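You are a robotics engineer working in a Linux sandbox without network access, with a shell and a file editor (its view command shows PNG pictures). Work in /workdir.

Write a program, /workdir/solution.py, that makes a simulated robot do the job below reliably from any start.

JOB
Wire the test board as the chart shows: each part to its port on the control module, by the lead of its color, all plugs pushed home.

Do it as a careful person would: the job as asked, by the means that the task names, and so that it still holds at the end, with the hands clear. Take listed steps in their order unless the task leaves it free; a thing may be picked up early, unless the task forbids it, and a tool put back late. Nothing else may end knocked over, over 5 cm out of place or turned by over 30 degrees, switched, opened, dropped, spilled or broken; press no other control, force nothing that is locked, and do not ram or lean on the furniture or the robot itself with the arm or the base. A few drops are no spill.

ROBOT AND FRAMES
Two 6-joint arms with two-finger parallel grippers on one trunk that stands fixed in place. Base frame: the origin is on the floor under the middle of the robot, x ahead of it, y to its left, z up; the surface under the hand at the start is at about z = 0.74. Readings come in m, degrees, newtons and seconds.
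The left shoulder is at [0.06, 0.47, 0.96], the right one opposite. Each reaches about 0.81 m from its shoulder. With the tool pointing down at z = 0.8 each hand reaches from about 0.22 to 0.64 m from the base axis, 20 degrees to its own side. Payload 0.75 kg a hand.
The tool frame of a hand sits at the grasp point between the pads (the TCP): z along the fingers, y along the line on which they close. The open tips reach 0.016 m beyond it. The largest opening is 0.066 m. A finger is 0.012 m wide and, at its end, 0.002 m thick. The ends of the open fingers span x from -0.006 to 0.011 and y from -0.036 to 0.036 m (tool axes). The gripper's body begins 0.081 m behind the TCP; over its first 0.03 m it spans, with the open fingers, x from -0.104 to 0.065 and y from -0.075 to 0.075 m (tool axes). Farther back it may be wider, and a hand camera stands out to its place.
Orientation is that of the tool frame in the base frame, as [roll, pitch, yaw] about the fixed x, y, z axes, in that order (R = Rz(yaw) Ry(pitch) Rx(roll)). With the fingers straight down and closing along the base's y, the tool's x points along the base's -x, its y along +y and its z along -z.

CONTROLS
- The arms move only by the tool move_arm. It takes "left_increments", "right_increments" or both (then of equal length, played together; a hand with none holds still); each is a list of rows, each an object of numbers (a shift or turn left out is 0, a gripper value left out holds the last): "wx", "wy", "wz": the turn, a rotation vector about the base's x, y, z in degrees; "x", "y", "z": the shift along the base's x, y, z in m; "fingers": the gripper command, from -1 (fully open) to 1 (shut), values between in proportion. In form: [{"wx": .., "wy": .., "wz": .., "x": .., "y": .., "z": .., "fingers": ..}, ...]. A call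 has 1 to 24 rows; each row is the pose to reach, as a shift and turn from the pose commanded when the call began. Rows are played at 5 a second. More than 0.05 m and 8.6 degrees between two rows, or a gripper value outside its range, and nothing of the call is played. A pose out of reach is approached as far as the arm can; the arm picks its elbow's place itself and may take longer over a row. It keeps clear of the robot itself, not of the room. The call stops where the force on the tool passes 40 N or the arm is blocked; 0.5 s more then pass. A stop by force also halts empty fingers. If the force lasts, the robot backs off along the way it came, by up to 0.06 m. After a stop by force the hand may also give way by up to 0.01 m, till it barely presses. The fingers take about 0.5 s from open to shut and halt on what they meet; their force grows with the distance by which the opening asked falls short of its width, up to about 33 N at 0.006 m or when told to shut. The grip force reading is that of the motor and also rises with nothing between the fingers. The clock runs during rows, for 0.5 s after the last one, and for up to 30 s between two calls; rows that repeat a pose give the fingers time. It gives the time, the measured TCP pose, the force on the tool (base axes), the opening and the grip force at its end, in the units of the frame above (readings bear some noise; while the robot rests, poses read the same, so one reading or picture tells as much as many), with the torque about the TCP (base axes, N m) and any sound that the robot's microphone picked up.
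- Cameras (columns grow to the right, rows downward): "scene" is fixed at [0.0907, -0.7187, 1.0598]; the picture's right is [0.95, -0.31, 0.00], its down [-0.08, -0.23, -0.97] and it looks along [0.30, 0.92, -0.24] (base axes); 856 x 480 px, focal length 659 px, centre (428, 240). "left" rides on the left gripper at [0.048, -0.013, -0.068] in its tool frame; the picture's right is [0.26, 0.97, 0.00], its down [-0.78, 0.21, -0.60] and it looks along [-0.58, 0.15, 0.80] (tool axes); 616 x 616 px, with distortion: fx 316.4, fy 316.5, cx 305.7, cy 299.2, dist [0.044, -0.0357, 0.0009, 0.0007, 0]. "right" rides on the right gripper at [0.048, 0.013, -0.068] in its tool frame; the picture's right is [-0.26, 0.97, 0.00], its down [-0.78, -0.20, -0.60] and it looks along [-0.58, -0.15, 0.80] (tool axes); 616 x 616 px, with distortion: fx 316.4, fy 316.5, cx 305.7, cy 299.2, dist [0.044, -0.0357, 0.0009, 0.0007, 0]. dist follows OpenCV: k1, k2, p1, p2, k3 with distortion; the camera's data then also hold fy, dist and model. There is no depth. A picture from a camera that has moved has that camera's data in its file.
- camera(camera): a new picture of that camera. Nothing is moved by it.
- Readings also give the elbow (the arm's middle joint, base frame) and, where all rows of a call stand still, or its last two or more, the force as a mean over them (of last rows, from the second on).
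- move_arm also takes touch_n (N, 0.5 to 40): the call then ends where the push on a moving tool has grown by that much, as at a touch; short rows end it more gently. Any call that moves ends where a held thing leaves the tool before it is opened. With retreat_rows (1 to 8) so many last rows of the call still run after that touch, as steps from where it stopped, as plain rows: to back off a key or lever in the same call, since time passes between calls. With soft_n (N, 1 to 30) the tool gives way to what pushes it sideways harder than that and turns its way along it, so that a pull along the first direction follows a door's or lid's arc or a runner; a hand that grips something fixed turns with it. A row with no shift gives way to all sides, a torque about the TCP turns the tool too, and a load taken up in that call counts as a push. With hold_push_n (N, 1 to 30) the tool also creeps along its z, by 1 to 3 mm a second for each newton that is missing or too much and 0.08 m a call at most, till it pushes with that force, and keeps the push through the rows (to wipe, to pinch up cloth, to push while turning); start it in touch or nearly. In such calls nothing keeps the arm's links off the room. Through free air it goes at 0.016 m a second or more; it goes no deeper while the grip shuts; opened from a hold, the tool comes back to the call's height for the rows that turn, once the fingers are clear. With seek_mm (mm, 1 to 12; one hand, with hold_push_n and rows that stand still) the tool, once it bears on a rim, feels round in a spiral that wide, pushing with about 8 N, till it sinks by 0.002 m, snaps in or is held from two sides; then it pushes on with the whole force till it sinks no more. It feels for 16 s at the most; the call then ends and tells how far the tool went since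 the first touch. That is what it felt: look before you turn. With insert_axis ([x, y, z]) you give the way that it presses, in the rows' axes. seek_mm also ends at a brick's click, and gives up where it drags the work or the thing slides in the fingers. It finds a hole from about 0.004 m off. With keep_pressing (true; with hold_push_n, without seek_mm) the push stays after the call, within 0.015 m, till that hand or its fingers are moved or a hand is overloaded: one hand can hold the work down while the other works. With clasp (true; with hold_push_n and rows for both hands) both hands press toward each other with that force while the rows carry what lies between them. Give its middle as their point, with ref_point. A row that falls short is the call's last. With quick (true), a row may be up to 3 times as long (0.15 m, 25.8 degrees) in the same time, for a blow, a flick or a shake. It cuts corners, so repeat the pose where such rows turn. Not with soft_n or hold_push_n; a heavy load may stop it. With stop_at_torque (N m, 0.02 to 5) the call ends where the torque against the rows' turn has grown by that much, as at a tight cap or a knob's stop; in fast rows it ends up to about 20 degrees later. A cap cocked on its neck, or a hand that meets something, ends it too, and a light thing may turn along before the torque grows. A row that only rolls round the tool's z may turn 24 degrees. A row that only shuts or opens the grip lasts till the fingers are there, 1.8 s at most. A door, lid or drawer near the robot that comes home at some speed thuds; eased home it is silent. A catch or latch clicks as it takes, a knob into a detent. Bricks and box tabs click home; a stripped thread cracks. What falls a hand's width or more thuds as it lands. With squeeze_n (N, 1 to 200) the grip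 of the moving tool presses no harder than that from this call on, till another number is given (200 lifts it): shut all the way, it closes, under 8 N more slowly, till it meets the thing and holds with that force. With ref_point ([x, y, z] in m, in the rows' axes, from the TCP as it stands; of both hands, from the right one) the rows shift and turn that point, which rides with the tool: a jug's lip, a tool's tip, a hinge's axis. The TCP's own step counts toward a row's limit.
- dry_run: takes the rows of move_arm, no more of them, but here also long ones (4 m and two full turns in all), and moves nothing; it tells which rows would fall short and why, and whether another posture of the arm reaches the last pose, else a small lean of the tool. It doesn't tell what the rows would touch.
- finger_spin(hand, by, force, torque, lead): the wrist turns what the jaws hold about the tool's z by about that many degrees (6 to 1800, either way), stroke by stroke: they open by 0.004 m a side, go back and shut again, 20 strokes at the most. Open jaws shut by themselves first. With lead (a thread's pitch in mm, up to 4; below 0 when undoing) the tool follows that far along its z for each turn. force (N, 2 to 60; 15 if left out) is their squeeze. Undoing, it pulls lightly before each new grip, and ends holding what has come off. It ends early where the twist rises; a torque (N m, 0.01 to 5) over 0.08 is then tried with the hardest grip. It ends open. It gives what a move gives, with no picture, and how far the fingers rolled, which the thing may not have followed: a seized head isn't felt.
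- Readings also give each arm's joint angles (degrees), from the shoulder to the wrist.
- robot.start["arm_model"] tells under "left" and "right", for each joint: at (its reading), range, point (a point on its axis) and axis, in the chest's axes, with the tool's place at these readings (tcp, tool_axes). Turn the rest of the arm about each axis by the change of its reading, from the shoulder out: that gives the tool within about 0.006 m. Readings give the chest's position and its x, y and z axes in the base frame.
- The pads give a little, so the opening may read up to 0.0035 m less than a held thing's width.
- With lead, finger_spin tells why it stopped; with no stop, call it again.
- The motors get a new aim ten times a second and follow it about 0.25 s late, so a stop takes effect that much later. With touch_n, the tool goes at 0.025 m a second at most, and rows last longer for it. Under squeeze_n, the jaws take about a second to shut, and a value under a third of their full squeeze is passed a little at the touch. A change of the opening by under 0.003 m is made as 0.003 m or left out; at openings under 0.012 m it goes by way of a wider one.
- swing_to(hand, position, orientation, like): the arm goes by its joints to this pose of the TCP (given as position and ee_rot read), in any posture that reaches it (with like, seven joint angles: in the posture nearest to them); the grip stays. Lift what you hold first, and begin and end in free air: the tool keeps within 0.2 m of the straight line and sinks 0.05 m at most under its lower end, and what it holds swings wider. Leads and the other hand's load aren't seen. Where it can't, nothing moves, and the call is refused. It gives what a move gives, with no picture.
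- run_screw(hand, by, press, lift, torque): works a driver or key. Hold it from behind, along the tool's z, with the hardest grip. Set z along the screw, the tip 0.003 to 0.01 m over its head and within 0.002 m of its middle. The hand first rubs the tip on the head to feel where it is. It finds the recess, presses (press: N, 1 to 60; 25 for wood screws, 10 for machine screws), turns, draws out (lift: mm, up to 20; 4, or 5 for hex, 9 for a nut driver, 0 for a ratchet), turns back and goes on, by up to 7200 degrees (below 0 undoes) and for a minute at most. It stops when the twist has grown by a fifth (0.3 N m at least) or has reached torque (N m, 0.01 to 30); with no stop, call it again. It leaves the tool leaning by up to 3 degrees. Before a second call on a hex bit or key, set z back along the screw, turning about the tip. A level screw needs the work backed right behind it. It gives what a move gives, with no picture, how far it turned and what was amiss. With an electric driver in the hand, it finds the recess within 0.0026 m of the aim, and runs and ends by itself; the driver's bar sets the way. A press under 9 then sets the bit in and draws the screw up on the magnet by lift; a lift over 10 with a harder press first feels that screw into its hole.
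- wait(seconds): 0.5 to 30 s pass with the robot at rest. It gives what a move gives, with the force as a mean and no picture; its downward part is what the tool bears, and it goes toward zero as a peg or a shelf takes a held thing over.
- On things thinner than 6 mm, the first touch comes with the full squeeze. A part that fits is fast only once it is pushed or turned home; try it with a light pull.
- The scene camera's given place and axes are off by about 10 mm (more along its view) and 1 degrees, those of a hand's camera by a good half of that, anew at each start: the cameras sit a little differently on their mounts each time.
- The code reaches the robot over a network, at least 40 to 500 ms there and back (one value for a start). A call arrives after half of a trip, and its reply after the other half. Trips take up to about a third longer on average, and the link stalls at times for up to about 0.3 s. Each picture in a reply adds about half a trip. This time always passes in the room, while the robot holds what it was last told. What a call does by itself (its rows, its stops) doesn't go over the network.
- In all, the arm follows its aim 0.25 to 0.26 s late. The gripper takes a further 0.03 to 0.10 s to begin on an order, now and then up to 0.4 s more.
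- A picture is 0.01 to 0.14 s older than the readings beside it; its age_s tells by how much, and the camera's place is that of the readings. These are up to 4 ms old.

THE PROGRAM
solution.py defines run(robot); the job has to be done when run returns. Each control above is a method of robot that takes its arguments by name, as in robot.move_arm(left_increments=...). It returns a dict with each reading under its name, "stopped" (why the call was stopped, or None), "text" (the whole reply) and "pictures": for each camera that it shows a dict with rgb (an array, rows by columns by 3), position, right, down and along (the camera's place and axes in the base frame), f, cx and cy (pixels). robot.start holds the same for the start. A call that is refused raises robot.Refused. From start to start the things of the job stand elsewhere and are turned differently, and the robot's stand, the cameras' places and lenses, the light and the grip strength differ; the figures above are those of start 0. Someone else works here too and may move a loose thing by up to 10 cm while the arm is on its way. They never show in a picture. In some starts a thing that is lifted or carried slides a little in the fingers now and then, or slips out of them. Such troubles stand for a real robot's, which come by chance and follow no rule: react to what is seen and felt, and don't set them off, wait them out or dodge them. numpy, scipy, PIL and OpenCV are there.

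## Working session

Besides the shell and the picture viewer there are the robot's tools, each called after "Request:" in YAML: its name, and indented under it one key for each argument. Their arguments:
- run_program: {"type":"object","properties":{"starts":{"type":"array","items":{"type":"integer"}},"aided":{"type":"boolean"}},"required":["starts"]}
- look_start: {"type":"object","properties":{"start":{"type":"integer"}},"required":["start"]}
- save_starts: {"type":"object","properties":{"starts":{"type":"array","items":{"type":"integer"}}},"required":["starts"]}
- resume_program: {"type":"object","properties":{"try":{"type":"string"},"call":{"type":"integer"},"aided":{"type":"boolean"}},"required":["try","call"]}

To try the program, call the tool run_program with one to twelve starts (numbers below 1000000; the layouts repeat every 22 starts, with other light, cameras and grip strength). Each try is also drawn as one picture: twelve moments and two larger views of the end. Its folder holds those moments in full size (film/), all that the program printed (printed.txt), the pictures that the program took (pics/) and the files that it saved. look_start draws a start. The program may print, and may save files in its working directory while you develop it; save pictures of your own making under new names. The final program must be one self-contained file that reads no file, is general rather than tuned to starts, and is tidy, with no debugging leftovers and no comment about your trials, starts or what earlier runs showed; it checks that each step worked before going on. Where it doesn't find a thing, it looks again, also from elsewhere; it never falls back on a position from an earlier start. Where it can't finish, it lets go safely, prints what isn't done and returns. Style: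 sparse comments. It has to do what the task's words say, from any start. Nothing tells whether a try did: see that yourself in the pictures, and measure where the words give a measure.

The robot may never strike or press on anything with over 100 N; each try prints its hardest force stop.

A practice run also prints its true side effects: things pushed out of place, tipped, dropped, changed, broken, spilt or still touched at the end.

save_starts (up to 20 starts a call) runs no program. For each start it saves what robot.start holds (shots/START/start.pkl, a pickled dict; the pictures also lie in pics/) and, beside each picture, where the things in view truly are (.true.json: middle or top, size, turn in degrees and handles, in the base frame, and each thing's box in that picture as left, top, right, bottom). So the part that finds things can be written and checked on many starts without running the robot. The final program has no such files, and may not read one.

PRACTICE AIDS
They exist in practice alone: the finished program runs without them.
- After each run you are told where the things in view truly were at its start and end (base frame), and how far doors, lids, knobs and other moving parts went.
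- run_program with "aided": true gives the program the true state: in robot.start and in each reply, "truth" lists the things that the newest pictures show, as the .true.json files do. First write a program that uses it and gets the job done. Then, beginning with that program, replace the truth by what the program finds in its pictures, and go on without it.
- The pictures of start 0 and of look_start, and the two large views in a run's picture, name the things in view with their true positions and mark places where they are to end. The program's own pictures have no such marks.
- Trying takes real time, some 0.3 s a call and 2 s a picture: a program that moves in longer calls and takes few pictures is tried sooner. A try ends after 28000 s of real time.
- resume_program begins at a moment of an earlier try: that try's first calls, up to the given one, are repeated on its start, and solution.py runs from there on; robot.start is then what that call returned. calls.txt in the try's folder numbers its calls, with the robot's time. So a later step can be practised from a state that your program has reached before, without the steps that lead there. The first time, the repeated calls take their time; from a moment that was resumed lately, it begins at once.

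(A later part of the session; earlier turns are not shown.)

```bash
cd /workdir && cat src/d_plugs.py src/e_arm.py
```

```text
# ---------------------------------------------------------------- plugs
# A plug's frame: origin in the middle of its front face, x along its nose, z up. Sizes in mm.

BODY = np.array([[-28.0, -9, -8], [0, 9, 8]])
NOSE = np.array([[0.0, -6.3, -3.15], [10, 6.3, 3.15]])
BOOT_END, BOOT_RADII, ROUNDING = -36.0, (4.1, 3.0), 1.2
MIDDLE = np.array([-14, 0, 0]) * MM
COLOURED, DARK, WHITE = 0, 1, 2
POSTURES = ((8, 0, 0), (9, 90, 0), (14, 0, 0), (13, 0, 15), (13, 0, -15), (14, 90, 0), (22, 0, 0), (19, 0, 30),
            (19, 0, -30), (14, 90, 15), (14, 90, -15), (13, 30, 0), (13, -30, 0), (13, 60, 0), (13, -60, 0))
CONTRASTS = {"red": (0.54, -1, 0.46), "green": (-0.65, 1, -0.3), "blue": (-0.5, 0, 0.8), "yellow": (0, 0.68, -0.8)}


def outline(eye, box, rounding, layer):
    """The edges of a rounded box that are its outline from the eye."""
    box = box + [[rounding], [-rounding]]
    facing = np.array([eye < box[0], eye > box[1]])
    rows = []
    for axis, s, t in itertools.product(range(3), (0, 1), (0, 1)):
        j, k = (axis + 1) % 3, (axis + 2) % 3
        if facing[s, j] != facing[t, k]:
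            ends = box.copy()
            ends[:, j], ends[:, k] = box[s, j], box[t, k]
            rows += edge(*ends, box.mean(0) - ends.mean(0), 0.8, 1.2, rounding, 1, layer, layer)
    return rows


def plug_edges(T):
    eye = inv(T)[:3, 3] / MM
    rows = outline(eye, BODY, ROUNDING, COLOURED) + outline(eye, NOSE, 0.8, WHITE)
    toward = np.arctan2(eye[2], eye[1])
    spokes = [np.array([0, np.cos(toward + a), np.sin(toward + a)]) for a in np.arange(-90, 91, 22.5) * DEG]
    for s in (spokes[0], spokes[-1]):
        rows += edge([BODY[0, 0], 0, 0] + BOOT_RADII[0] * s, [BOOT_END, 0, 0] + BOOT_RADII[1] * s, -s,
                     0.8, 1.0, 0, 1, DARK, DARK)
    if eye[0] < BODY[0, 0]:
        rows += [np.r_[([BODY[0, 0], 0, 0] + BOOT_RADII[0] * s) * MM, np.cross(s, [1, 0, 0]), -s, 0, 1, DARK, DARK]
                 for s in spokes[1:-1]]
    E = np.array(rows)
    hidden = behind(eye * MM, E[:, :3], [BODY * MM]) & (E[:, 12] != COLOURED)
    tail = np.array([[BOOT_END - 12, -4.5, -4.5], [BODY[0, 0], 4.5, 4.5]])
    hidden |= behind(eye * MM, E[:, :3], [tail * MM, NOSE * MM]) & (E[:, 12] == COLOURED)
    return E[~hidden]


def colourfulness(rgb, colour):
    """About 1 on plastic of that colour; 0 or less on wood, black and the other colours."""
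    r, g, b = np.moveaxis(np.log(np.maximum(rgb, 0) + 12), -1, 0)
    red, blue = r - g, b - g
    if colour == "red":
        return (red + 0.7 * blue) / 0.9
    if colour == "green":
        return (-red - 0.35 * blue - 0.6 * np.maximum(blue, 0) - 0.5 * np.maximum(-blue - 0.7, 0)) / 0.7
    if colour == "blue":
        return (blue - 0.5 * red) / 0.75
    if colour == "yellow":
        return (-blue - 0.25 - 1.2 * np.maximum(np.abs(red - 0.18) - 0.1, 0)) / 0.9
    return 0.8 * (b - 4.8) + 2 * (0.3 - np.hypot(red, blue))


def plug_images(view, colour):
    """Images in which the body, the boot and the nose stand out. A white body may also be lighter or darker."""
    if colour == "white":
        bodies = [0.9 * view.rgb.min(2) - 0.4 * view.rgb.max(2), 0.25 * view.rgb.mean(2), -0.25 * view.rgb.mean(2)]
    else:
        bodies = [view.rgb @ np.float32(CONTRASTS[colour])]
    return np.array([[body, -0.5 * view.rgb.max(2), 0.5 * view.rgb.min(2)] for body in bodies])


def corners(box):
    return np.array(list(itertools.product(*np.array(box).T)))


def is_plug(fit):
    """Whether the body's outline was found, and a boot or a nose with it."""
    found, seen = np.array([fit.share_of(layer) for layer in (COLOURED, DARK, WHITE)]).T
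    return bool(seen[0] > 45 and found[0] > 0.6 * seen[0] and found[1:].sum() > max(6, 0.45 * seen[1:].sum()))


def merit(fit):
    return fit.count * (fit.share - 0.3)


def lying(place, yaw, roll=0.0, pitch=0.0):
    return flat(*place, yaw) @ turn("y", pitch) @ turn("x", roll) @ pose(p=-MIDDLE)


def plug_at(view, images, slope, place, headings, radius, roll, pitch, give):
    """Fit of a plug that lies with its middle near a place, with one of these headings."""
    best, to_camera = [], inv(view.T)
    scale = view.focal[0] / apply(to_camera, place)[2]
    steps = np.linspace(-radius, radius, 2 * min(10, int(radius * scale / 1.5) + 1) + 1) * scale
    shifts = np.array(list(itertools.product(steps, steps)))
    middle = view.pixels(apply(to_camera, place))
    for yaw in headings:
        T = to_camera @ lying(place, yaw, roll, pitch)
        edges = plug_edges(T)
        u, n, _ = project_edges(view, edges, T)
        score = edge_score(slope, edges, u + shifts[:, None], n, 4)
        best.append((score.max(), yaw, shifts[score.argmax()]))
    _, yaw, offset = max(best, key=lambda b: b[0])
    prior = to_camera @ lying(view.on_level([middle + offset], place[2])[0], yaw, roll, pitch)
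    reach = float(np.clip(2 * MM * scale, 2.5, 8))
    spread = np.array([2 * give * DEG, 2 * give * DEG, 10 * DEG, 5 * MM, 5 * MM, min(5, 2.5 * give) * MM])
    spread = spread[[0, 2, 1, 3, 5, 4]] if abs(roll) > 45 * DEG else spread
    return Fit(view, images, plug_edges, prior, spread, (reach, 0.7 * reach, max(2, 0.5 * reach), 2), 1.2, None, MIDDLE)


def plug_near(view, images, slope, place, table, headings, radius):
    """The best fit near a place: flat on the table, on its side, or propped up on something."""
    def worth(fit):
        return fit.share * min(fit.count, 60) * (1 + 0.2 * is_plug(fit)) * (1 + 0.08 * (fit in fits[:2]))

    pixel = view.pixels(apply(inv(view.T), place))
    fits = []
    for height, roll, pitch in POSTURES:
        middle = view.on_level([pixel], table + height * MM)[0]
        fits.append(plug_at(view, images, slope, middle, headings, radius, roll * DEG, pitch * DEG, 1 if height < 10 else 4))
        if len(fits) in (2, 6) and any(fit.share > 0.82 and is_plug(fit) for fit in fits):
            break
    return max(fits, key=worth)


def held_edges(T):
    """The edges of a plug in the fingers: not its nose, nor the one that the nearer finger hides."""
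    E = plug_edges(T)
    hidden = (E[:, 1] * np.sign(inv(T)[1, 3]) > 0.007) & (E[:, 2] < 0) & (np.abs(E[:, 3]) > 0.5)
    return E[~hidden & (E[:, 12] != WHITE)]


def held_plug(view, colour, prior, pad):
    """Fit of the plug between the fingers, where it can slide and pitch about the pads."""
    def fit_from(T):
        return Fit(view, images, held_edges, T, [0.5 * DEG, 5 * DEG, 0.5 * DEG, 2 * MM, 0.3 * MM, 1.5 * MM],
                   (4, 3, 2, 2), 1.2, None, pad)

    view = copy.copy(view)
    view.blocked = np.zeros_like(view.blocked)
    images = plug_images(view, colour)
    slope, fits = slopes(view, images), [fit_from(prior)]
    for pitches, reach in ((range(-12, 13, 4), 6), (range(-56, 57, 7), 14)):
        steps = np.linspace(-reach, reach, 19) * MM
        slips = np.array([[x, 0, z] for x in steps for z in steps])
        best = []
        for pitch in pitches:
            T = prior @ about(pad, turn("y", pitch * DEG))
            edges = held_edges(T)
            u = view.pixels(apply(T, edges[:, :3] + slips[:, None]))
            score = edge_score(slope, edges, u, project_edges(view, edges, T)[1], 4)
            best.append((score.max(), T @ pose(p=slips[score.argmax()])))
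        fits += [fit_from(T) for _, T in sorted(best, key=lambda b: -b[0])[:3]]
        if max(fit.share for fit in fits) > 0.78:
            break
    return max(fits, key=lambda fit: fit.share * min(fit.count, 50))


def seated_plug(view, colour, socket):
    """Fit of a plug that sticks in a socket (camera frame); None if there is none."""
    def model(T):
        edges = plug_edges(T)
        return edges[edges[:, 12] != WHITE]

    images = plug_images(view, colour)
    fits = [Fit(view, images, model, socket @ shift(-out * MM),
                [1 * DEG, 2 * DEG, 1.5 * DEG, 3 * MM, 0.5 * MM, 0.5 * MM], (4, 3, 2, 2), 1.2)
            for out in (0, 3, 6)]
    fit = max(fits, key=merit)
    return fit if fit.share > 0.5 and fit.count > 30 else None


class Map:
    """The bench from above, a pixel to the millimetre."""

    LOW, SIZE = np.array([0.10, -0.45]), (560, 1120)

    @classmethod
    def of(cls, view, image, z):
        X = np.dstack([*(np.indices(cls.SIZE) * MM + cls.LOW[:, None, None]), np.full(cls.SIZE, z)])
        X = apply(inv(view.T), X[::4, ::4])
        u = np.where(X[..., 2:] > 0.02, view.pixels(X), -999).astype(np.float32)
        u = cv2.warpAffine(u, np.float32([[4, 0, 0], [0, 4, 0]]), cls.SIZE[::-1], borderMode=cv2.BORDER_REPLICATE)
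        return cv2.remap(image, u, None, cv2.INTER_LINEAR)

    @classmethod
    def place(cls, cell):
        return cls.LOW + np.asarray(cell) * MM

    @classmethod
    def cell(cls, place):
        return np.clip(np.round((np.asarray(place)[..., :2] - cls.LOW) / MM).astype(int), 0, np.array(cls.SIZE) - 1)


def coloured(view, colour):
    return (cv2.GaussianBlur(colourfulness(view.rgb, colour), (0, 0), 0.8) > 0.42) & (view.blocked == 0)


def find_plugs(view, colour, table, mask):
    """Fits of the plugs that lie on the table, given the pixels of their colour."""
    plan = Map.of(view, mask.astype(np.uint8) * 255, table + 0.011) > 127
    cores = cv2.erode(plan.astype(np.uint8), disc(5))
    count, _, stats, centres = cv2.connectedComponentsWithStats(cores)
    blobs = [i for i in range(1, count) if 12 < stats[i, cv2.CC_STAT_AREA] < 1500]
    if not blobs:
        return []
    images = plug_images(view, colour)
    slope = slopes(view, images)
    fits = [plug_near(view, images, slope, np.r_[Map.place(centres[i][::-1]), table + 0.011], table,
                      np.arange(0, 360, 12) * DEG, 0.009) for i in blobs[:8]]
    return [fit for fit in fits if is_plug(fit)]


class Sighting:
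    """A loose plug in one picture, with the masks of the leads around it."""

    def __init__(self, view, fit, masks, colour):
        self.view, self.T, self.plug, self.own = view, fit.T, view.T @ fit.T, masks[colour]
        self.middle = apply(self.plug, MIDDLE)
        nose = view.hull(apply(fit.T, corners(NOSE) * MM), 4)
        whole = view.hull(apply(fit.T, np.r_[corners(BODY), corners([[-48, -5, -5], [-28, 5, 5]])] * MM), 4)
        self.others = [cv2.dilate(np.uint8(mask & ~((nose > 0) & (each == "white")) & ~((whole > 0) & (each == colour))), disc(1))
                       for each, mask in masks.items()]

    def shows(self, X):
        """For points in the room: which leads show in their place, and which points can't be seen."""
        u = self.view.pixels(apply(inv(self.view.T), X))
        hidden = ~self.view.sees(u) | behind(inv(self.T)[:3, 3], apply(inv(self.plug), X), [BODY * MM], 0)
        return np.array([nearest(mask, u) > 0 for mask in self.others]), hidden

    def cable(self, table):
        """Rows of length, x, y and angle along the cable, from the boot on, where it is in sight."""
        plan = cv2.GaussianBlur(Map.of(self.view, np.float32(self.own), table + 0.005), (0, 0), 1)
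        place, angle, rows = apply(self.plug, [BOOT_END * MM, 0, 0])[:2], heading(self.plug) + np.pi, []
        turns = np.arange(-24, 25, 3) * DEG
        for length in np.arange(1, 31) * 5 * MM:
            ways = np.c_[np.cos(angle + turns), np.sin(angle + turns)]
            score = np.mean([plan[tuple(Map.cell(place + s * MM * ways).T)] for s in range(4, 19, 2)], 0)
            best = (score - 0.3 * np.abs(turns)).argmax()
            place, angle = place + 5 * MM * ways[best], angle + turns[best]
            if length > 0.012 and score[best] > 0.4 and plan[tuple(Map.cell(place))] > 0.3:
                rows.append((length, *place, angle))
        return rows


def crowding(sightings, X):
    """How many points near a plug lie in another lead, going by all the pictures of it."""
    middle = sightings[-1].middle
    shown, possible = False, True
    for each in sightings:
        same_height = each.view.on_level([each.view.pixels(apply(each.T, MIDDLE))], middle[2])[0]
        leads, hidden = each.shows(X + same_height - middle)
        shown, possible = shown | (leads & ~hidden), possible & (leads | hidden)
    return int((shown & possible).any(0).sum())

# ---------------------------------------------------------------- one arm

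DEAD_BAND = np.array([0.1, 0.85, 0.35, 0.15, 0.2, 0.15]) * DEG
DROOP = np.array([0, 2.3, 1.5, 3, 3, 0]) * DEG
STIFFNESS = np.array([78, 290, 250, 52, 120, 6])
LOWEST = np.array([-170, -95, 8, -130, 10, -172]) * DEG
HIGHEST = np.array([170, 70, 160, 130, 122, 172]) * DEG
FULL_OPENING = 0.066
ROW_KEYS = ("wx", "wy", "wz", "x", "y", "z")


def steps_between(A, B, shift_step, turn_step):
    g = gap(B, A)
    n = int(max(norm(g[3:]) / shift_step, norm(g[:3]) / turn_step)) + 1
    return [moved(A, g * (i + 1) / n) for i in range(n)]


class Arm:
    """Moves are given as true poses; `offsets` tells how far the joints are from their readings."""

    def __init__(self, robot, side):
        self.robot, self.side = robot, side
        self.offsets, self.slack, self.dead_band = np.zeros(6), np.zeros(6), DEAD_BAND
        self.pressing, self.snapped = None, False
        self.take(robot.start)
        view = View(robot.start["pictures"][side])
        self.nominal = inv(view.T) @ forward(side, self.read)
        self.mount, self.gains = self.nominal, np.ones(3)

    def take(self, reply):
        R = Rotation.from_euler("xyz", reply[self.side + "_ee_rot"], degrees=True).as_matrix()
        self.read = inverse(self.side, pose(R, reply[self.side + "_position"]))
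        self.opening = reply[self.side + "_opening"]
        self.reply = reply

    @property
    def joints(self):
        return self.read + self.offsets

    @property
    def tool(self):
        return forward(self.side, self.joints)

    def margin(self, q):
        """Degrees that are left to the nearest end of a joint's useful range."""
        read = q - self.offsets
        return float(np.minimum(read - LOWEST, HIGHEST - read).min() / DEG)

    def aim(self, read, slack, force=(0, 0, 0)):
        """The command under which the soft joints rest at these readings and push with this force."""
        J = jacobian(self.side, read)
        return forward(self.side, read + self.dead_band * slack + DROOP * J[5] + J[3:].T @ force / STIFFNESS)

    def play(self, rows, opening=None, **options):
        rows = [dict(zip(ROW_KEYS, map(float, np.r_[row[:3] / DEG, row[3:]]))) for row in rows]
        if opening is not None:
            rows[0]["fingers"] = float(np.clip(1 - 2 * opening / FULL_OPENING, -1, 1))
        self.take(self.robot.move_arm(**{self.side + "_increments": rows}, **options))
        self.snapped |= "snap" in self.reply["text"]
        return self.reply["stopped"]

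    def follow(self, path, opening=None, rest=1, forces=None, **options):
        """Go through these joint angles, each joint led by its dead band. Tells why it stopped, if it did."""
        aims = [self.aim(self.read, self.slack) if self.pressing is None else self.pressing]
        slacks, before = [self.slack], self.joints
        for q, force in zip(path, np.zeros((len(path), 3)) if forces is None else forces):
            slack = np.where(np.abs(q - before) > 0.03 * DEG, np.sign(q - before), slacks[-1])
            more = steps_between(aims[-1], self.aim(q - self.offsets, slack, force), 0.048, 8.3 * DEG)
            aims, slacks, before = aims + more, slacks + [slack] * len(more), q
        aims, slacks = aims + aims[-1:] * rest, slacks + slacks[-1:] * rest
        self.pressing = None if forces is None else aims[-1]
        for first in range(0, len(aims) - 1, 24):
            rows = [gap(T, aims[first]) for T in aims[first + 1:first + 25]]
            self.slack = slacks[first + len(rows)]
            stopped = self.play(rows, opening, **options)
            if stopped:
                self.pressing = None
                return stopped
        return None

    def press(self, poses, forces):
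        """Go through these poses in touch with something, pushing on it with these forces."""
        return self.follow([inverse(self.side, T) for T in poses], forces=forces)

    def relax(self):
        if self.pressing is not None:
            rest = steps_between(self.pressing, self.aim(self.read, np.zeros(6)), 0.025, 3 * DEG)
            self.play([gap(T, self.pressing) for T in rest + rest[-1:]])
            self.pressing, self.slack = None, np.zeros(6)

    def feel_dead_band(self):
        short = []
        for way in (1, -1) * 4:
            q = self.joints + way * np.array([1, -1, 1.5, 1.5, -1.5, 1.5]) * DEG
            self.follow([q])
            short.append(self.slack * (q - self.joints))
        self.dead_band = np.clip(self.dead_band + np.median(short[1:], 0) / 2, 0.4 * DEAD_BAND, 1.5 * DEAD_BAND)
        note("dead band", self.side, (self.dead_band / DEG).round(2).tolist(), (np.array(short[1:]) / DEG / 2).std(0).round(2).tolist())  #D

    def line(self, A, B, step=0.03):
        return [inverse(self.side, T) for T in steps_between(A, B, step, 6 * DEG)]

    def sweep(self, a, b, step=0.04):
        """Evenly spaced joint angles from a to b."""
        fine = [a + (b - a) * s for s in np.linspace(0, 1, 13)]
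        gaps = [gap(forward(self.side, q), forward(self.side, p)) for p, q in zip(fine, fine[1:])]
        n = int(12 * max(max(norm(g[3:]) / step, norm(g[:3]) / (7.5 * DEG)) for g in gaps)) + 1
        return [a + (b - a) * (i + 1) / n for i in range(n)]

    def slide(self, target, step=0.03, **options):
        return self.follow(self.line(self.tool, target, step), **options)

    def travel(self, target, height, opening=None, step=0.035):
        """Rise to a height, cross over and come down on the target."""
        start, end = (shift(z=max(0, height - T[2, 3])) @ T for T in (self.tool, target))
        crossing = self.line(start, end, step)
        jumps = np.abs(np.diff([inverse(self.side, start)] + crossing, axis=0))
        if jumps.max() > 25 * DEG or min(map(self.margin, crossing)) < min(0, self.margin(crossing[-1])):
            crossing = []
            for q in self.sweep(inverse(self.side, start), inverse(self.side, end), step):
                T = forward(self.side, q)
                crossing.append(inverse(self.side, shift(z=height - T[2, 3]) @ T) if T[2, 3] < height - MM else q)
        rise = self.line(self.tool, start, step) if start[2, 3] > self.tool[2, 3] + MM else []
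        descent = self.line(end, target, 0.6 * step) if end[2, 3] > target[2, 3] + MM else []
        return self.follow(rise + crossing + descent, opening)

    def grip(self, opening):
        return self.play([np.zeros(6)] * 4, opening)

    def look(self):
        view = View(self.robot.camera(camera=self.side)["pictures"][self.side], self.gains)
        self.read = inverse(self.side, view.T @ self.nominal)
        view.T = self.tool @ inv(self.mount)
        for body in finger_bodies(self.opening):
            view.blocked |= view.hull(apply(self.mount, body), 4)
        return view
```

```bash
cd /workdir && cat src/f_room.py src/g_plan.py
```

```text
# ---------------------------------------------------------------- where the board and the arms truly are

class Survey:
    """Kalman filter over the joint offsets of both arms and the board's place and heading."""

    def __init__(self, arms):
        self.arms = arms
        self.state = np.r_[np.zeros(12), 0.5, 0.1, TABLE + SOCKET_HEIGHT, 0]
        joints = np.array([0.8, 1, 1.2, 3.5, 2.5, 3.5]) * DEG
        self.cov = np.diag(np.r_[joints, joints, 0.3, 0.3, 0.005, 10 * DEG] ** 2)

    @property
    def board(self):
        return flat(*self.state[12:])

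    @property
    def table(self):
        return self.state[14] - SOCKET_HEIGHT

    def socket(self, name):
        return self.board @ shift(y=SOCKETS[name] * MM)

    def add(self, arm, view, fit):
        """Learn from a fit of the board, unless it contradicts what is known."""
        mine = np.arange(6) + 6 * self.arms.index(arm)
        cov = self.cov.copy()
        cov[mine, mine] += (0.08 * DEG) ** 2
        noise = (np.linalg.inv(fit.info + np.diag([10.0] * 3 + [100.0] * 3))
                 + np.diag([0.35 * DEG] * 3 + [1.2 * MM] * 3) ** 2)

        def miss(x):
            seen = arm.mount @ inv(forward(arm.side, arm.read + x[mine])) @ flat(*x[12:])
            return untwist(inv(fit.T @ fit.to_pivot) @ seen @ fit.to_pivot)

        x = self.state
        for _ in range(3):
            e = miss(x)
            H = np.array([miss(x + 1e-6 * d) - e for d in np.eye(len(x))]).T / 1e-6
            surprise = e + H @ (self.state - x)
            S = H @ cov @ H.T + noise
            gain = cov @ H.T @ np.linalg.inv(S)
            x = self.state - gain @ surprise
        if surprise @ np.linalg.solve(S, surprise) > 60:
            return False
        self.state, self.cov = x, cov - gain @ H @ cov
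        for i, each in enumerate(self.arms):
            each.offsets = x[6 * i:6 * i + 6]
        view.T = arm.tool @ inv(arm.mount)
        return True

    def fit_board(self, arm, view, taken=(), radius=12):
        """The board's fit near where it is expected; None if too little of it is seen."""
        prior, image, model = inv(view.T) @ self.board, board_image(view), board_model(taken)
        start = slide_edges(view, slopes(view, image), model(prior), prior, radius, 3)
        loose = radius / 12
        fit = Fit(view, image, model, prior, loose * np.array([0.8 * DEG] * 3 + [3 * MM] * 3), (6, 4, 3, 2), 1.0,
                  start, apply(inv(prior), arm.mount[:3, 3]))
        return fit if fit.share > 0.55 and fit.count > 50 else None


def white_gains(view, fit):
    """Colour gains that make the board's labels a neutral 200."""
    X = np.array([[x, y + s, PLATE_TOP] for y in SOCKETS.values() if abs(y) > MODULE
                  for x in range(-24, -5, 2) for s in range(-25, 26, 2)]) * MM
    u = view.pixels(apply(fit.T, X))
    colours = nearest(view.rgb, u[view.sees(u) & ~behind(inv(fit.T)[:3, 3], X, BOARD_BODIES)])
    if len(colours) < 60:
        return None
    grey = colours.mean(1)
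    return 200 / np.median(colours[grey >= np.percentile(grey, 55)], 0)

# ---------------------------------------------------------------- which hand can do what

PAD, FINGER_END = np.array([3.7, 0, 11.5]) * MM, np.array([4.8, 0, 16]) * MM
FINGER_TIPS = np.array([[x, y, 16] for x in (-0.3, 10) for y in (-17, 17)]) * MM
HAND_POINTS = np.array([[x, s * y, z] for s in (1, -1) for x, y, z in (
    (-8, 28, -8), (14, 28, -8), (-22, 45, -46), (22, 45, -46), (-28, 75, -81), (28, 75, -81),
    (-104, 30, -81), (66, 34, -57))]) * MM
WRIST_POINTS = np.array([[x, s * y, z] for s in (1, -1) for x, y, z in (
    (-26, 108, -175), (26, 108, -175), (90, 0, -100), (0, 52, 0))]) * MM
TRUNK_FRONT = 0.155
OBSTACLES = np.r_[BOARD_BODIES, np.array([[[27, PLATE_ENDS[0], -38], [120, PLATE_ENDS[1], 30]],
                                          [[125, -500, -38], [400, 500, 300]],
                                          [[-35, 430, -38], [120, 700, 95]]]) * MM]
SOCKET_TILTS = range(10, 41, 5)
TABLE_TILTS = range(-20, 41, 5)


def grasp(tilt, back=None, lift=0):
    """The tool in a plug's frame. A strongly tilted hand is for far sockets and grips farther back."""
    back = np.interp(tilt, (25, 40), (15.5, 18.5)) if back is None else back
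    return shift(-back * MM, 0, (0.5 + lift) * MM) @ tilted(tilt * DEG) @ pose(p=-PAD)


def backed(T, distance):
    return T @ shift(z=-distance)


def needed_space(grip, opening):
    """Points (plug's frame) that must be free: between the open fingers, and over the plug ahead of them."""
    half = opening / MM / 2 + 2.5
    X = apply(grip, np.array([[x, y, 16 - up] for up in np.arange(0, 42, 2.5) for y in np.arange(-half, half + 1, half / 7)
                              for x in np.arange(-0.3 - 0.35 * up, 11 + 0.2 * up, 2.5)]) * MM) / MM
    ahead = np.mgrid[apply(grip, PAD)[0] / MM:11:2.5, -5:6:2.5, 10:40:2.5].reshape(3, -1).T
    X = np.r_[X, ahead]
    return X[(np.abs(X[:, 1]) > BODY[1, 1] + 1) | (X[:, 2] > BODY[1, 2] + 1)] * MM


class Planner:
    def __init__(self, survey):
        self.survey = survey

    def clearance(self, T):
        """Millimetres between the hand at this pose and what stands on the bench."""
        X = apply(inv(self.survey.board) @ T, HAND_POINTS)
        outside = np.maximum(OBSTACLES[:, :1] - X, X - OBSTACLES[:, 1:]).max(2)
        return float(min(outside.min(), X[:, 2].min() + SOCKET_HEIGHT) / MM)

    def ease(self, arm, T):
        """How comfortably the arm takes this pose; below 0 it doesn't."""
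        q = inverse(arm.side, T)
        from_shoulder = norm((T[:3, 3] - SHOULDER[arm.side])[:2]) - 0.2
        from_trunk = apply(forward(arm.side, q - arm.offsets), WRIST_POINTS)[:, 0].min() - TRUNK_FRONT
        return min(arm.margin(q), self.clearance(T), from_shoulder / MM, from_trunk / MM, 8.0)

    def ease_above(self, arm, T):
        return min(self.ease(arm, T), self.ease(arm, backed(T, 0.05)))

    def ways_in(self, name):
        """The arms and tilts that serve a socket, with how well they do."""
        socket = self.survey.socket(name)
        ways = {(arm, tilt): min(self.ease(arm, socket @ shift(x, 0, z) @ grasp(tilt))
                                 for x, z in ((0, 0), (-0.035, 0.035)))
                for arm in self.survey.arms for tilt in SOCKET_TILTS}
        enough = min(4.0, max(ways.values()) - 0.8)
        return {way: ease - 0.05 * abs(way[1] - 22) for way, ease in ways.items() if ease >= enough}

    def skew(self, arm, socket, held):
        """The slight turn of the plug that keeps the shoulder short of its stop at a far socket."""
        for angle in np.arange(0, 3.6, 0.5) * DEG * (-1 if arm.side == "left" else 1):
            q = inverse(arm.side, socket @ shift(-3 * MM) @ turn("z", angle) @ inv(held))
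            if q[1] - arm.offsets[1] < HIGHEST[1] - 1 * DEG:
                break
        return turn("z", angle)

    def grasps(self, plug, name):
        """The arms and tilts with which a plug can be taken up, and what each is worth."""
        ways = self.ways_in(name)
        inserting = {arm for arm, _ in ways}
        options = {}
        for arm, tilt in itertools.product(self.survey.arms, TABLE_TILTS):
            ease = self.ease_above(arm, plug @ grasp(tilt))
            if ease > 1:
                worth = 30 + ways[arm, tilt] if (arm, tilt) in ways else 18 * (arm in inserting) - 0.1 * abs(tilt - 20)
                options[arm, tilt] = worth + min(ease, 5)
        return options

    def lookout(self, arm, place):
        """The steepest pose from which the hand's camera has a place on the table in plain view."""
        for tilt, yaw in itertools.product((-10, 0, 10, 20, 30), (0, 20, -20)):
            T = backed(stance(*place, self.survey.table, yaw, tilt), 0.23)
            if self.ease(arm, T) > 2:
                return T, tilt
        return None, np.inf

    def cable_grip(self, place, angle, pull):
        """The best arm and pose for taking a cable that runs at this angle, its slant in the jaws and the cost."""
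        options = []
        for arm, flip, slant, tilt in itertools.product(self.survey.arms, (0, 180), range(-60, 61, 15), (0, -12, 12, -24)):
            yaw = wrap(angle + (flip + slant) * DEG)
            options.append(((slant / 20) ** 2 + abs(tilt) / 8 + abs(yaw), arm, slant,
                            flat(*place, yaw) @ tilted(tilt * DEG) @ pose(p=-FINGER_END)))
        for cost, arm, slant, T in sorted(options, key=lambda option: option[0]):
            if self.ease_above(arm, T) > 1 and self.ease_above(arm, pose(p=pull) @ T) > 1:
                return cost, arm, slant, T
        return np.inf, None, None, None

    def tug(self, plug, cable, anchor, room):
        """How to pull a cable, given as rows of length, x, y and angle, so that its plug comes to lie free."""
        def free(places, enough):
            return np.minimum(room[tuple(Map.cell(places).T)], enough)

        middle, to_board = apply(plug, MIDDLE), inv(self.survey.board)
        angles, lengths = (grid.ravel() for grid in np.meshgrid(np.arange(0, 360, 20) * DEG, (0.04, 0.06, 0.08, 0.11)))
        pulls = np.c_[np.cos(angles), np.sin(angles), 0 * angles] * lengths[:, None]
        choices = []
        for length, x, y, angle in cable:
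            place = np.array([x, y, self.survey.table])
            ends = place + pulls
            taut = np.minimum(1, norm(middle - place) / np.linalg.norm(middle - ends, axis=1, keepdims=True))
            trailing = ends + (middle - ends) * taut
            lands = trailing + np.exp(-(length / 0.06) ** 2) * (middle + pulls - trailing)
            x, y, _ = apply(to_board, lands).T
            astray = np.max([0.285 - lands[:, 0], 0.25 - ends[:, 0], x + 0.075, np.abs(y - 0.02) - 0.3, 0 * x], 0)
            if anchor is not None:
                reach = max(norm(place - anchor), 0.31 - length)
                astray += 3 * np.maximum(np.linalg.norm(ends - anchor, axis=1) - reach, 0)
            worth = (free(lands, 36) + 3 * free(place, 20) + np.min([free(place + s * pulls, 12) for s in (0.3, 0.6, 1)], 0)
                     - 800 * astray - 50 * lengths - 40 * length - 40 * np.maximum(-np.cos(angles - angle) - 0.2, 0))
            choices.append((worth.max(), place, angle, pulls[worth.argmax()]))
        best, best_worth = None, -np.inf
        for worth, place, angle, pull in sorted(choices, key=lambda choice: -choice[0]):
            if worth < best_worth:
                break
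            cost, arm, slant, T = self.cable_grip(place, angle, pull)
            if worth - cost > best_worth:
                best, best_worth = (arm, T, slant, angle, pull), worth - cost
        return best

    def spot(self, plug, anchor, room, turns, worth):
        """A free place on the table near a plug, within its lead's reach of the anchor, by `worth`."""
        middle, board = apply(plug, MIDDLE), self.survey.board
        farthest = 1.0 if anchor is None else max(0.3, norm((middle - anchor)[:2]) - 0.01)
        spots = []
        for x, y, change in itertools.product(np.arange(-0.26, -0.079, 0.015), np.arange(-0.29, 0.33, 0.015), turns):
            place = apply(board, [x, y, 0.008 - SOCKET_HEIGHT])
            way = norm((place - middle)[:2])
            if place[0] < 0.275 or way > 0.3 or (anchor is not None and norm((place - anchor)[:2]) > farthest):
                continue
            spot = lying(place, heading(plug) + change * DEG)
            free = room[tuple(Map.cell(apply(spot, [[0.005, 0, 0], [-0.014, 0, 0], [-0.035, 0, 0]])).T)].min()
            spots.append((0.5 * min(free, 28) + min(free, 14) - 40 * way - 0.03 * abs(change), spot))
        best, best_worth = None, -np.inf
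        for value, spot in sorted(spots, key=lambda s: -s[0]):
            if value < best_worth:
                break
            value += worth(spot)
            if value > best_worth:
                best, best_worth = spot, value
        return best
```

```bash
cd /workdir && cat src/h_bench.py src/j_job.py tmp/hooks.py tmp/mkstate.py tmp/build.sh
```

```text
# ---------------------------------------------------------------- looking over the bench

WIRING = {"red": ("heater", "port 3"), "blue": ("inlet valve", "port 1"), "yellow": ("door switch", "port 5"),
          "green": ("wash motor", "port 2"), "white": ("sensor", "port 4")}
PARKED = {"left": stance(0.33, 0.45, 1.0, 0, 0), "right": stance(0.33, -0.42, 1.0, 0, 0)}
BOARD_VIEWS = {"left": [(0.42, 0.14, 0.90, 0, 45), (0.40, 0.05, 0.87, 45, 10), (0.38, 0.28, 0.88, -40, 20),
                        (0.38, 0.22, 0.92, 0, 35), (0.44, 0.10, 0.93, 0, 30)],
               "right": [(0.42, -0.02, 0.90, 0, 45), (0.38, -0.10, 0.87, -40, 15), (0.36, -0.05, 0.87, 60, 30),
                         (0.38, -0.10, 0.92, 0, 35), (0.44, -0.06, 0.93, 0, 30)]}
LOOKOUTS = [("left", 0.30, 0.30), ("left", 0.43, 0.30), ("left", 0.36, 0.12), ("right", 0.30, -0.10),
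            ("right", 0.42, -0.14), ("right", 0.34, -0.02), ("right", 0.36, -0.27), ("right", 0.23, -0.15),
            ("left", 0.23, 0.15), ("left", 0.23, 0.35), ("left", 0.36, 0.44), ("left", 0.47, 0.20)]
HIGH = 0.87


class Failed(Exception):
    """A step did not work."""


class Bench:
    def __init__(self, robot):
        self.arms = {side: Arm(robot, side) for side in ("left", "right")}
        self.survey = Survey(list(self.arms.values()))
        self.planner = Planner(self.survey)
        self.start_views = {side: View(robot.start["pictures"][side]) for side in self.arms}
        self.parked, self.seated = set(), {}
        self.last_seen = {colour: [] for colour in WIRING}
        self.clutter = {colour: np.zeros(Map.SIZE, bool) for colour in WIRING}

    def park(self, arm):
        for _ in range(3):
            if arm.side not in self.parked and not arm.travel(PARKED[arm.side], HIGH, FULL_OPENING):
                self.parked.add(arm.side)

    def use(self, arm):
        for other in self.arms.values():
            if other is not arm:
                self.park(other)
        self.parked.discard(arm.side)

    def calibrate(self):
        for side, arm in self.arms.items():
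            view = self.start_views[side]
            for place in BOARD_VIEWS[side]:
                fit = find_mount(view, arm.nominal, arm.opening)
                note("mount", side, round(fit.share, 2), untwist(inv(arm.nominal) @ fit.T) * U)  #D
                if fit.share > 0.7:
                    arm.mount = fit.T
                    break
                self.use(arm)
                arm.travel(stance(*place), HIGH, FULL_OPENING)
                view = arm.look()
                view.blocked[:] = 0
            self.use(arm)
            good = 0
            for place in BOARD_VIEWS[side] * 2:
                arm.travel(stance(*place), HIGH, FULL_OPENING)
                view = arm.look()
                fit = self.survey.fit_board(arm, view, radius=24) if good else search_board(view, arm.mount[:3, 3])
                if fit and self.survey.add(arm, view, fit):
                    gains = None if good else white_gains(view, fit)
                    arm.gains = arm.gains if gains is None else gains
                    good += 1
                if good == 3:
                    break
            if not good:
                raise Failed("the board was not found")
            arm.travel(stance(0.44, 0.15 if side == "left" else -0.15, 0.86, 0, 15), HIGH)
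            arm.feel_dead_band()
        note("board", self.survey.state[12:] * [1e3, 1e3, 1e3, 57.3], self.survey.state[:12] / DEG)  #D

    def fit_board(self, arm, view):
        """The board's fit, with the leads in front of it left out."""
        view = copy.copy(view)
        leads = np.any([coloured(view, colour) for colour in ("red", "green", "blue")], 0)
        view.blocked = view.blocked | cv2.dilate(leads.astype(np.uint8), disc(3))
        return self.survey.fit_board(arm, view, self.seated)

    def see(self, arm):
        """A picture, and the board's pose in its camera's frame."""
        view = arm.look()
        fit = self.fit_board(arm, view)
        return view, fit.T if fit and self.survey.add(arm, view, fit) else inv(view.T) @ self.survey.board

    def leads_in(self, view, board):
        """Masks of the leads in a picture, by colour, without the board and the plugs that stick in it."""
        fixed = [np.array([[-2, -450, -38], [450, 450, 40]]) * MM]
        fixed += [(BODY + [[-2, SOCKETS[s] - 2, -2], [2, SOCKETS[s] + 2, 2]]) * MM for s in self.seated]
        free = ~np.any([view.hull(apply(board, corners(box))) for box in fixed], 0)
        labels = view.hull(apply(board, corners([[PLATE_FRONT, PLATE_ENDS[0], -27], [0, PLATE_ENDS[1], -26]]) * MM), 2)
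        return {colour: coloured(view, colour) & free & ~((labels > 0) & (colour == "white")) for colour in WIRING}

    def look_out(self, lookout, colours):
        """Loose plugs of these colours as seen from above, by colour."""
        side, x, y = lookout
        arm = self.arms[side]
        self.use(arm)
        arm.travel(stance(x + 0.035, y, 0.975, 0, -10), HIGH, FULL_OPENING)
        view, board = self.see(arm)
        table, found = self.survey.table, {}
        visible = Map.of(view, (view.blocked == 0).astype(np.uint8), table) > 0
        for colour, mask in self.leads_in(view, board).items():
            self.clutter[colour][visible] = Map.of(view, mask.astype(np.uint8), table + 0.005)[visible] > 0
            if colour in colours:
                plugs = [view.T @ fit.T for fit in find_plugs(view, colour, table, mask)]
                found[colour] = [P for P in plugs if norm((P[:3, 3] - view.T[:3, 3])[:2]) < 0.3]
        note(" look", lookout, {c: [show(P) for P in p] for c, p in found.items() if p})  #D
        return found

    def scan(self, wanted, hint=None):
        """Look from one place after another until so many loose plugs of each colour are found."""
        def distance(lookout):
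            return np.hypot(2 * (lookout[1] - 0.03 - hint[0]), lookout[2] - hint[1])

        found = {colour: [] for colour in wanted}
        for lookout in LOOKOUTS if hint is None else sorted(LOOKOUTS, key=distance):
            missing = [colour for colour in wanted if len(found[colour]) < wanted[colour]]
            if not missing:
                break
            for colour, plugs in self.look_out(lookout, missing).items():
                for P in plugs:
                    if all(norm(apply(P, MIDDLE) - apply(Q, MIDDLE)) > 0.025 for Q in found[colour]):
                        found[colour].append(P)
        return found

    def room(self, colour):
        """Distance to the nearest other lead, in mm, over the map."""
        others = np.any([mask for other, mask in self.clutter.items() if other != colour], 0)
        return cv2.distanceTransform((~others).astype(np.uint8), cv2.DIST_L2, 3)

    def heights_near(self, view, plug, colour):
        """A function that tells how high other things stand at points (plug's frame) beside a lying plug."""
        T = inv(view.T) @ plug
        masks = self.leads_in(view, inv(view.T) @ self.survey.board)
        itself = view.hull(apply(T, np.r_[corners(BODY), corners(NOSE), corners([[-40, -5, -5], [-28, 5, 5]])] * MM), 4)
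        beside = (np.any(list(masks.values()), 0) & (itself == 0)).astype(np.uint8)
        thick = cv2.morphologyEx(beside, cv2.MORPH_OPEN, disc(int(4.5 * MM * view.focal[0] / T[2, 3])))
        others = np.any([mask for other, mask in masks.items() if other not in (colour, "white")], 0)
        to_board = inv(self.survey.board) @ plug

        def at(image, X, z):
            return nearest(image, view.pixels(apply(T, X * [1, 1, 0] + [0, 0, z * MM]))) > 0

        def heights(X):
            x, y, _ = apply(to_board, X).T / MM
            on_plate = (x > PLATE_FRONT) & (PLATE_ENDS[0] < y) & (y < PLATE_ENDS[1])
            across = at(others, X * [1, 0, 0], 10) & (X[:, 0] > BODY[0, 0] * MM)
            return np.max([6.5 * at(beside, X, -5), 12 * on_plate, 17 * at(thick, X, 6), 20 * across], 0) * MM
        return heights

    def stands_out(self, view, board, name):
        """How far the plug stands out of this socket, in mm; None if it isn't seen there."""
        socket = board @ shift(y=SOCKETS[name] * MM)
        plug = seated_plug(view, self.seated[name], socket)
        note("  check", name, plug and (round(plug.share, 2), plug.count, untwist(inv(socket) @ plug.T) * U))  #D
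        return -(inv(socket) @ plug.T)[0, 3] / MM if plug else None

# ---------------------------------------------------------------- the job

def find_end(bench, colour, name, hint):
    """The loose plug of a lead for this socket: of two, the one on the socket's side."""
    plugs = bench.scan({colour: 1}, hint)[colour]
    if any(end in bench.seated for end in WIRING[colour]) or not plugs:
        return plugs[0] if plugs else None
    side = np.sign(SOCKETS[name] - SOCKETS[WIRING[colour][1]])
    if len(plugs) == 1 and side * np.sin(heading(plugs[0])) < 0:
        plugs = bench.scan({colour: 2}, hint)[colour] or plugs
    return max(plugs, key=lambda P: side * P[1, 3])


def wire(bench, colour):
    """Plug in a lead, at its part first, so that it is pulled and not pushed over the table."""
    for name in WIRING[colour]:
        errand = Errand(bench, colour, name)
        side = np.sign(2 * SOCKETS[name] - sum(map(SOCKETS.get, WIRING[colour])))
        hint = max((P[:2, 3] for P in bench.last_seen[colour]), key=lambda place: side * place[1], default=None)
        for _ in range(9):
            if name in bench.seated:
                break
            checkpoint(bench)  #D
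            plug = find_end(bench, colour, name, hint)
            if plug is None:
                return
            try:
                if errand.step(plug):
                    bench.seated[name] = colour
                    note("SEATED", colour, name, round(errand.arm.reply["t"]))  #D
                    bench.stands_out(*bench.see(errand.arm), name)  #D
            except Failed as why:
                note("FAILED", colour, name, why)  #D
            hint = plug[:2, 3] if errand.arm is None else errand.arm.tool[:2, 3]


def work(bench):
    order = sorted(WIRING, key=lambda colour: -np.mean([P[0, 3] for P in bench.last_seen[colour]] or [0]))
    for colour in order * 2:
        wire(bench, colour)


def run(robot):
    bench = Bench(robot)
    try:
        bench.calibrate()
        bench.last_seen = bench.scan({colour: 2 for colour in WIRING})
        work(bench)
    except (Failed, robot.Refused) as why:
        print("Stopped:", why)
    for arm in bench.arms.values():
        bench.park(arm)
    missing = [f"{colour} to {name}" for colour, names in WIRING.items() for name in names if name not in bench.seated]
    print("Not done: " + ", ".join(missing) if missing else "All ten plugs are home.")

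# ---- development hooks
import pickle as _pk, traceback as _tb
np.set_printoptions(suppress=True,precision=1,linewidth=200,floatmode='maxprec')
LOG=[]; U=np.array([57.3,57.3,57.3,1e3,1e3,1e3]); _JOB=[]; _OUT=[]
def note(*a): _OUT.append(' '.join(map(str,a)))
def show(P):
    m=apply(P,MIDDLE)*1e3; e=Rotation.from_matrix(P[:3,:3]).as_euler('xyz',degrees=True)
    return '(%.0f %.0f %.0f | r%.0f p%.0f h%.0f)'%(*m,*e)
class Spy:
    def __init__(s,robot): s.r=robot; s.start=robot.start; s.Refused=robot.Refused; s.n=0; s.np=0
    def __getattr__(s,name):
        def call(**kw):
            r=getattr(s.r,name)(**kw); s.n+=1
            e={k:v for k,v in r.items() if k!='pictures'}
            if name=='camera':
                p=dict(r['pictures'][kw['camera']]); p['png']=cv2.imencode('.jpg',p.pop('rgb'),[1,97,cv2.IMWRITE_JPEG_SAMPLING_FACTOR,cv2.IMWRITE_JPEG_SAMPLING_FACTOR_444])[1]; e['pic']=p
                if _JOB and kw['camera']!='scene':
                    j=_JOB[0]; a=j.arms[kw['camera']]
                    e['ctx']=dict(state=j.survey.state.copy(),mount=a.mount,gains=a.gains,opening=a.opening,seated=dict(j.seated),nominal=a.nominal,side=a.side,caller=[f.name for f in _tb.extract_stack()[-6:-1]])
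                note(f'      [call {s.n} pic {s.np} {kw["camera"]}]'); s.np+=1
            else:
                extra=[l for l in r['text'].split('\n') if l.startswith(('heard','stopped')) or 'reach' in l or 'since' in l or 'left the' in l]
                if extra: note(f'      [call {s.n}]',' | '.join(x[:150] for x in extra))
            LOG.append((name,kw,e)); return r
        return call
_init=Bench.__init__
def _new(s,robot): _init(s,robot); _JOB[:]=[s]
Bench.__init__=_new
STATES={}
def checkpoint(b):
    import zlib
    STATES[len(LOG)]=zlib.compress(_pk.dumps(dict(state=b.survey.state.tolist(),cov=b.survey.cov.tolist(),seated=dict(b.seated),parked=set(b.parked),last_seen={c:[P.tolist() for P in v] for c,v in b.last_seen.items()},clutter={c:np.packbits(m).tobytes() for c,m in b.clutter.items()},arms={s:{k:np.array(getattr(a,k)).tolist() for k in ('mount','gains','nominal','slack','dead_band')} for s,a in b.arms.items()})))
    note('  checkpoint',len(LOG))
_run=run
def run(robot):
    spy=Spy(robot)
    try: _run(spy)
    except Exception: note(_tb.format_exc()); print(_tb.format_exc())
    finally:
        _pk.dump(LOG,open('log.pkl','wb')); _pk.dump(STATES,open('states.pkl','wb')); open('trace.txt','w').write('\n'.join(_OUT)+'\n')
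        print(' ; '.join(l for l in _OUT if l.startswith('FAILED'))[:600])
# mkstate.py RUN CALL -> tmp/state.py with restore(robot) from the last checkpoint up to that call
import sys,pickle,base64
S=pickle.load(open(f'/workdir/runs/{sys.argv[1]}/states.pkl','rb')); k=max(c for c in S if c<=int(sys.argv[2])); print('checkpoint',k)
open('/workdir/tmp/state.py','w').write('_S=%r\n'%base64.b64encode(S[k])+'''
def restore(robot):
    import zlib,base64
    S=_pk.loads(zlib.decompress(base64.b64decode(_S)))
    robot.start=dict(robot.start,pictures={s:dict(rgb=np.zeros((4,4,3)),f=1,cx=0,cy=0,right=[1,0,0],down=[0,1,0],along=[0,0,1],position=[0,0,0]) for s in ('left','right')})
    b=Bench(robot); b.survey.state=np.array(S['state']); b.survey.cov=np.array(S['cov']); b.seated=S['seated']; b.parked=S['parked']
    b.last_seen={c:[np.array(P) for P in v] for c,v in S['last_seen'].items()}
    b.clutter={c:np.unpackbits(np.frombuffer(m,np.uint8)).reshape(Map.SIZE)>0 for c,m in S['clutter'].items()}
    for i,(s,a) in enumerate(b.arms.items()):
        for k,v in S['arms'][s].items(): setattr(a,k,np.array(v))
        a.offsets=b.survey.state[6*i:6*i+6]
    return b
def run(robot):
    bench=restore(robot); work(bench)
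    for arm in bench.arms.values(): bench.park(arm)
    print(bench.seated)
''')
#!/bin/bash
# usage: build.sh [extra.py]  (dev build)   |   build.sh final
cd /workdir
if [ "$1" = final ]; then cat src/[a-y]_*.py | grep -v '#D$' > solution.py; else cat src/[a-y]_*.py "$@" tmp/hooks.py > solution.py; fi
python3 -m py_compile solution.py
```

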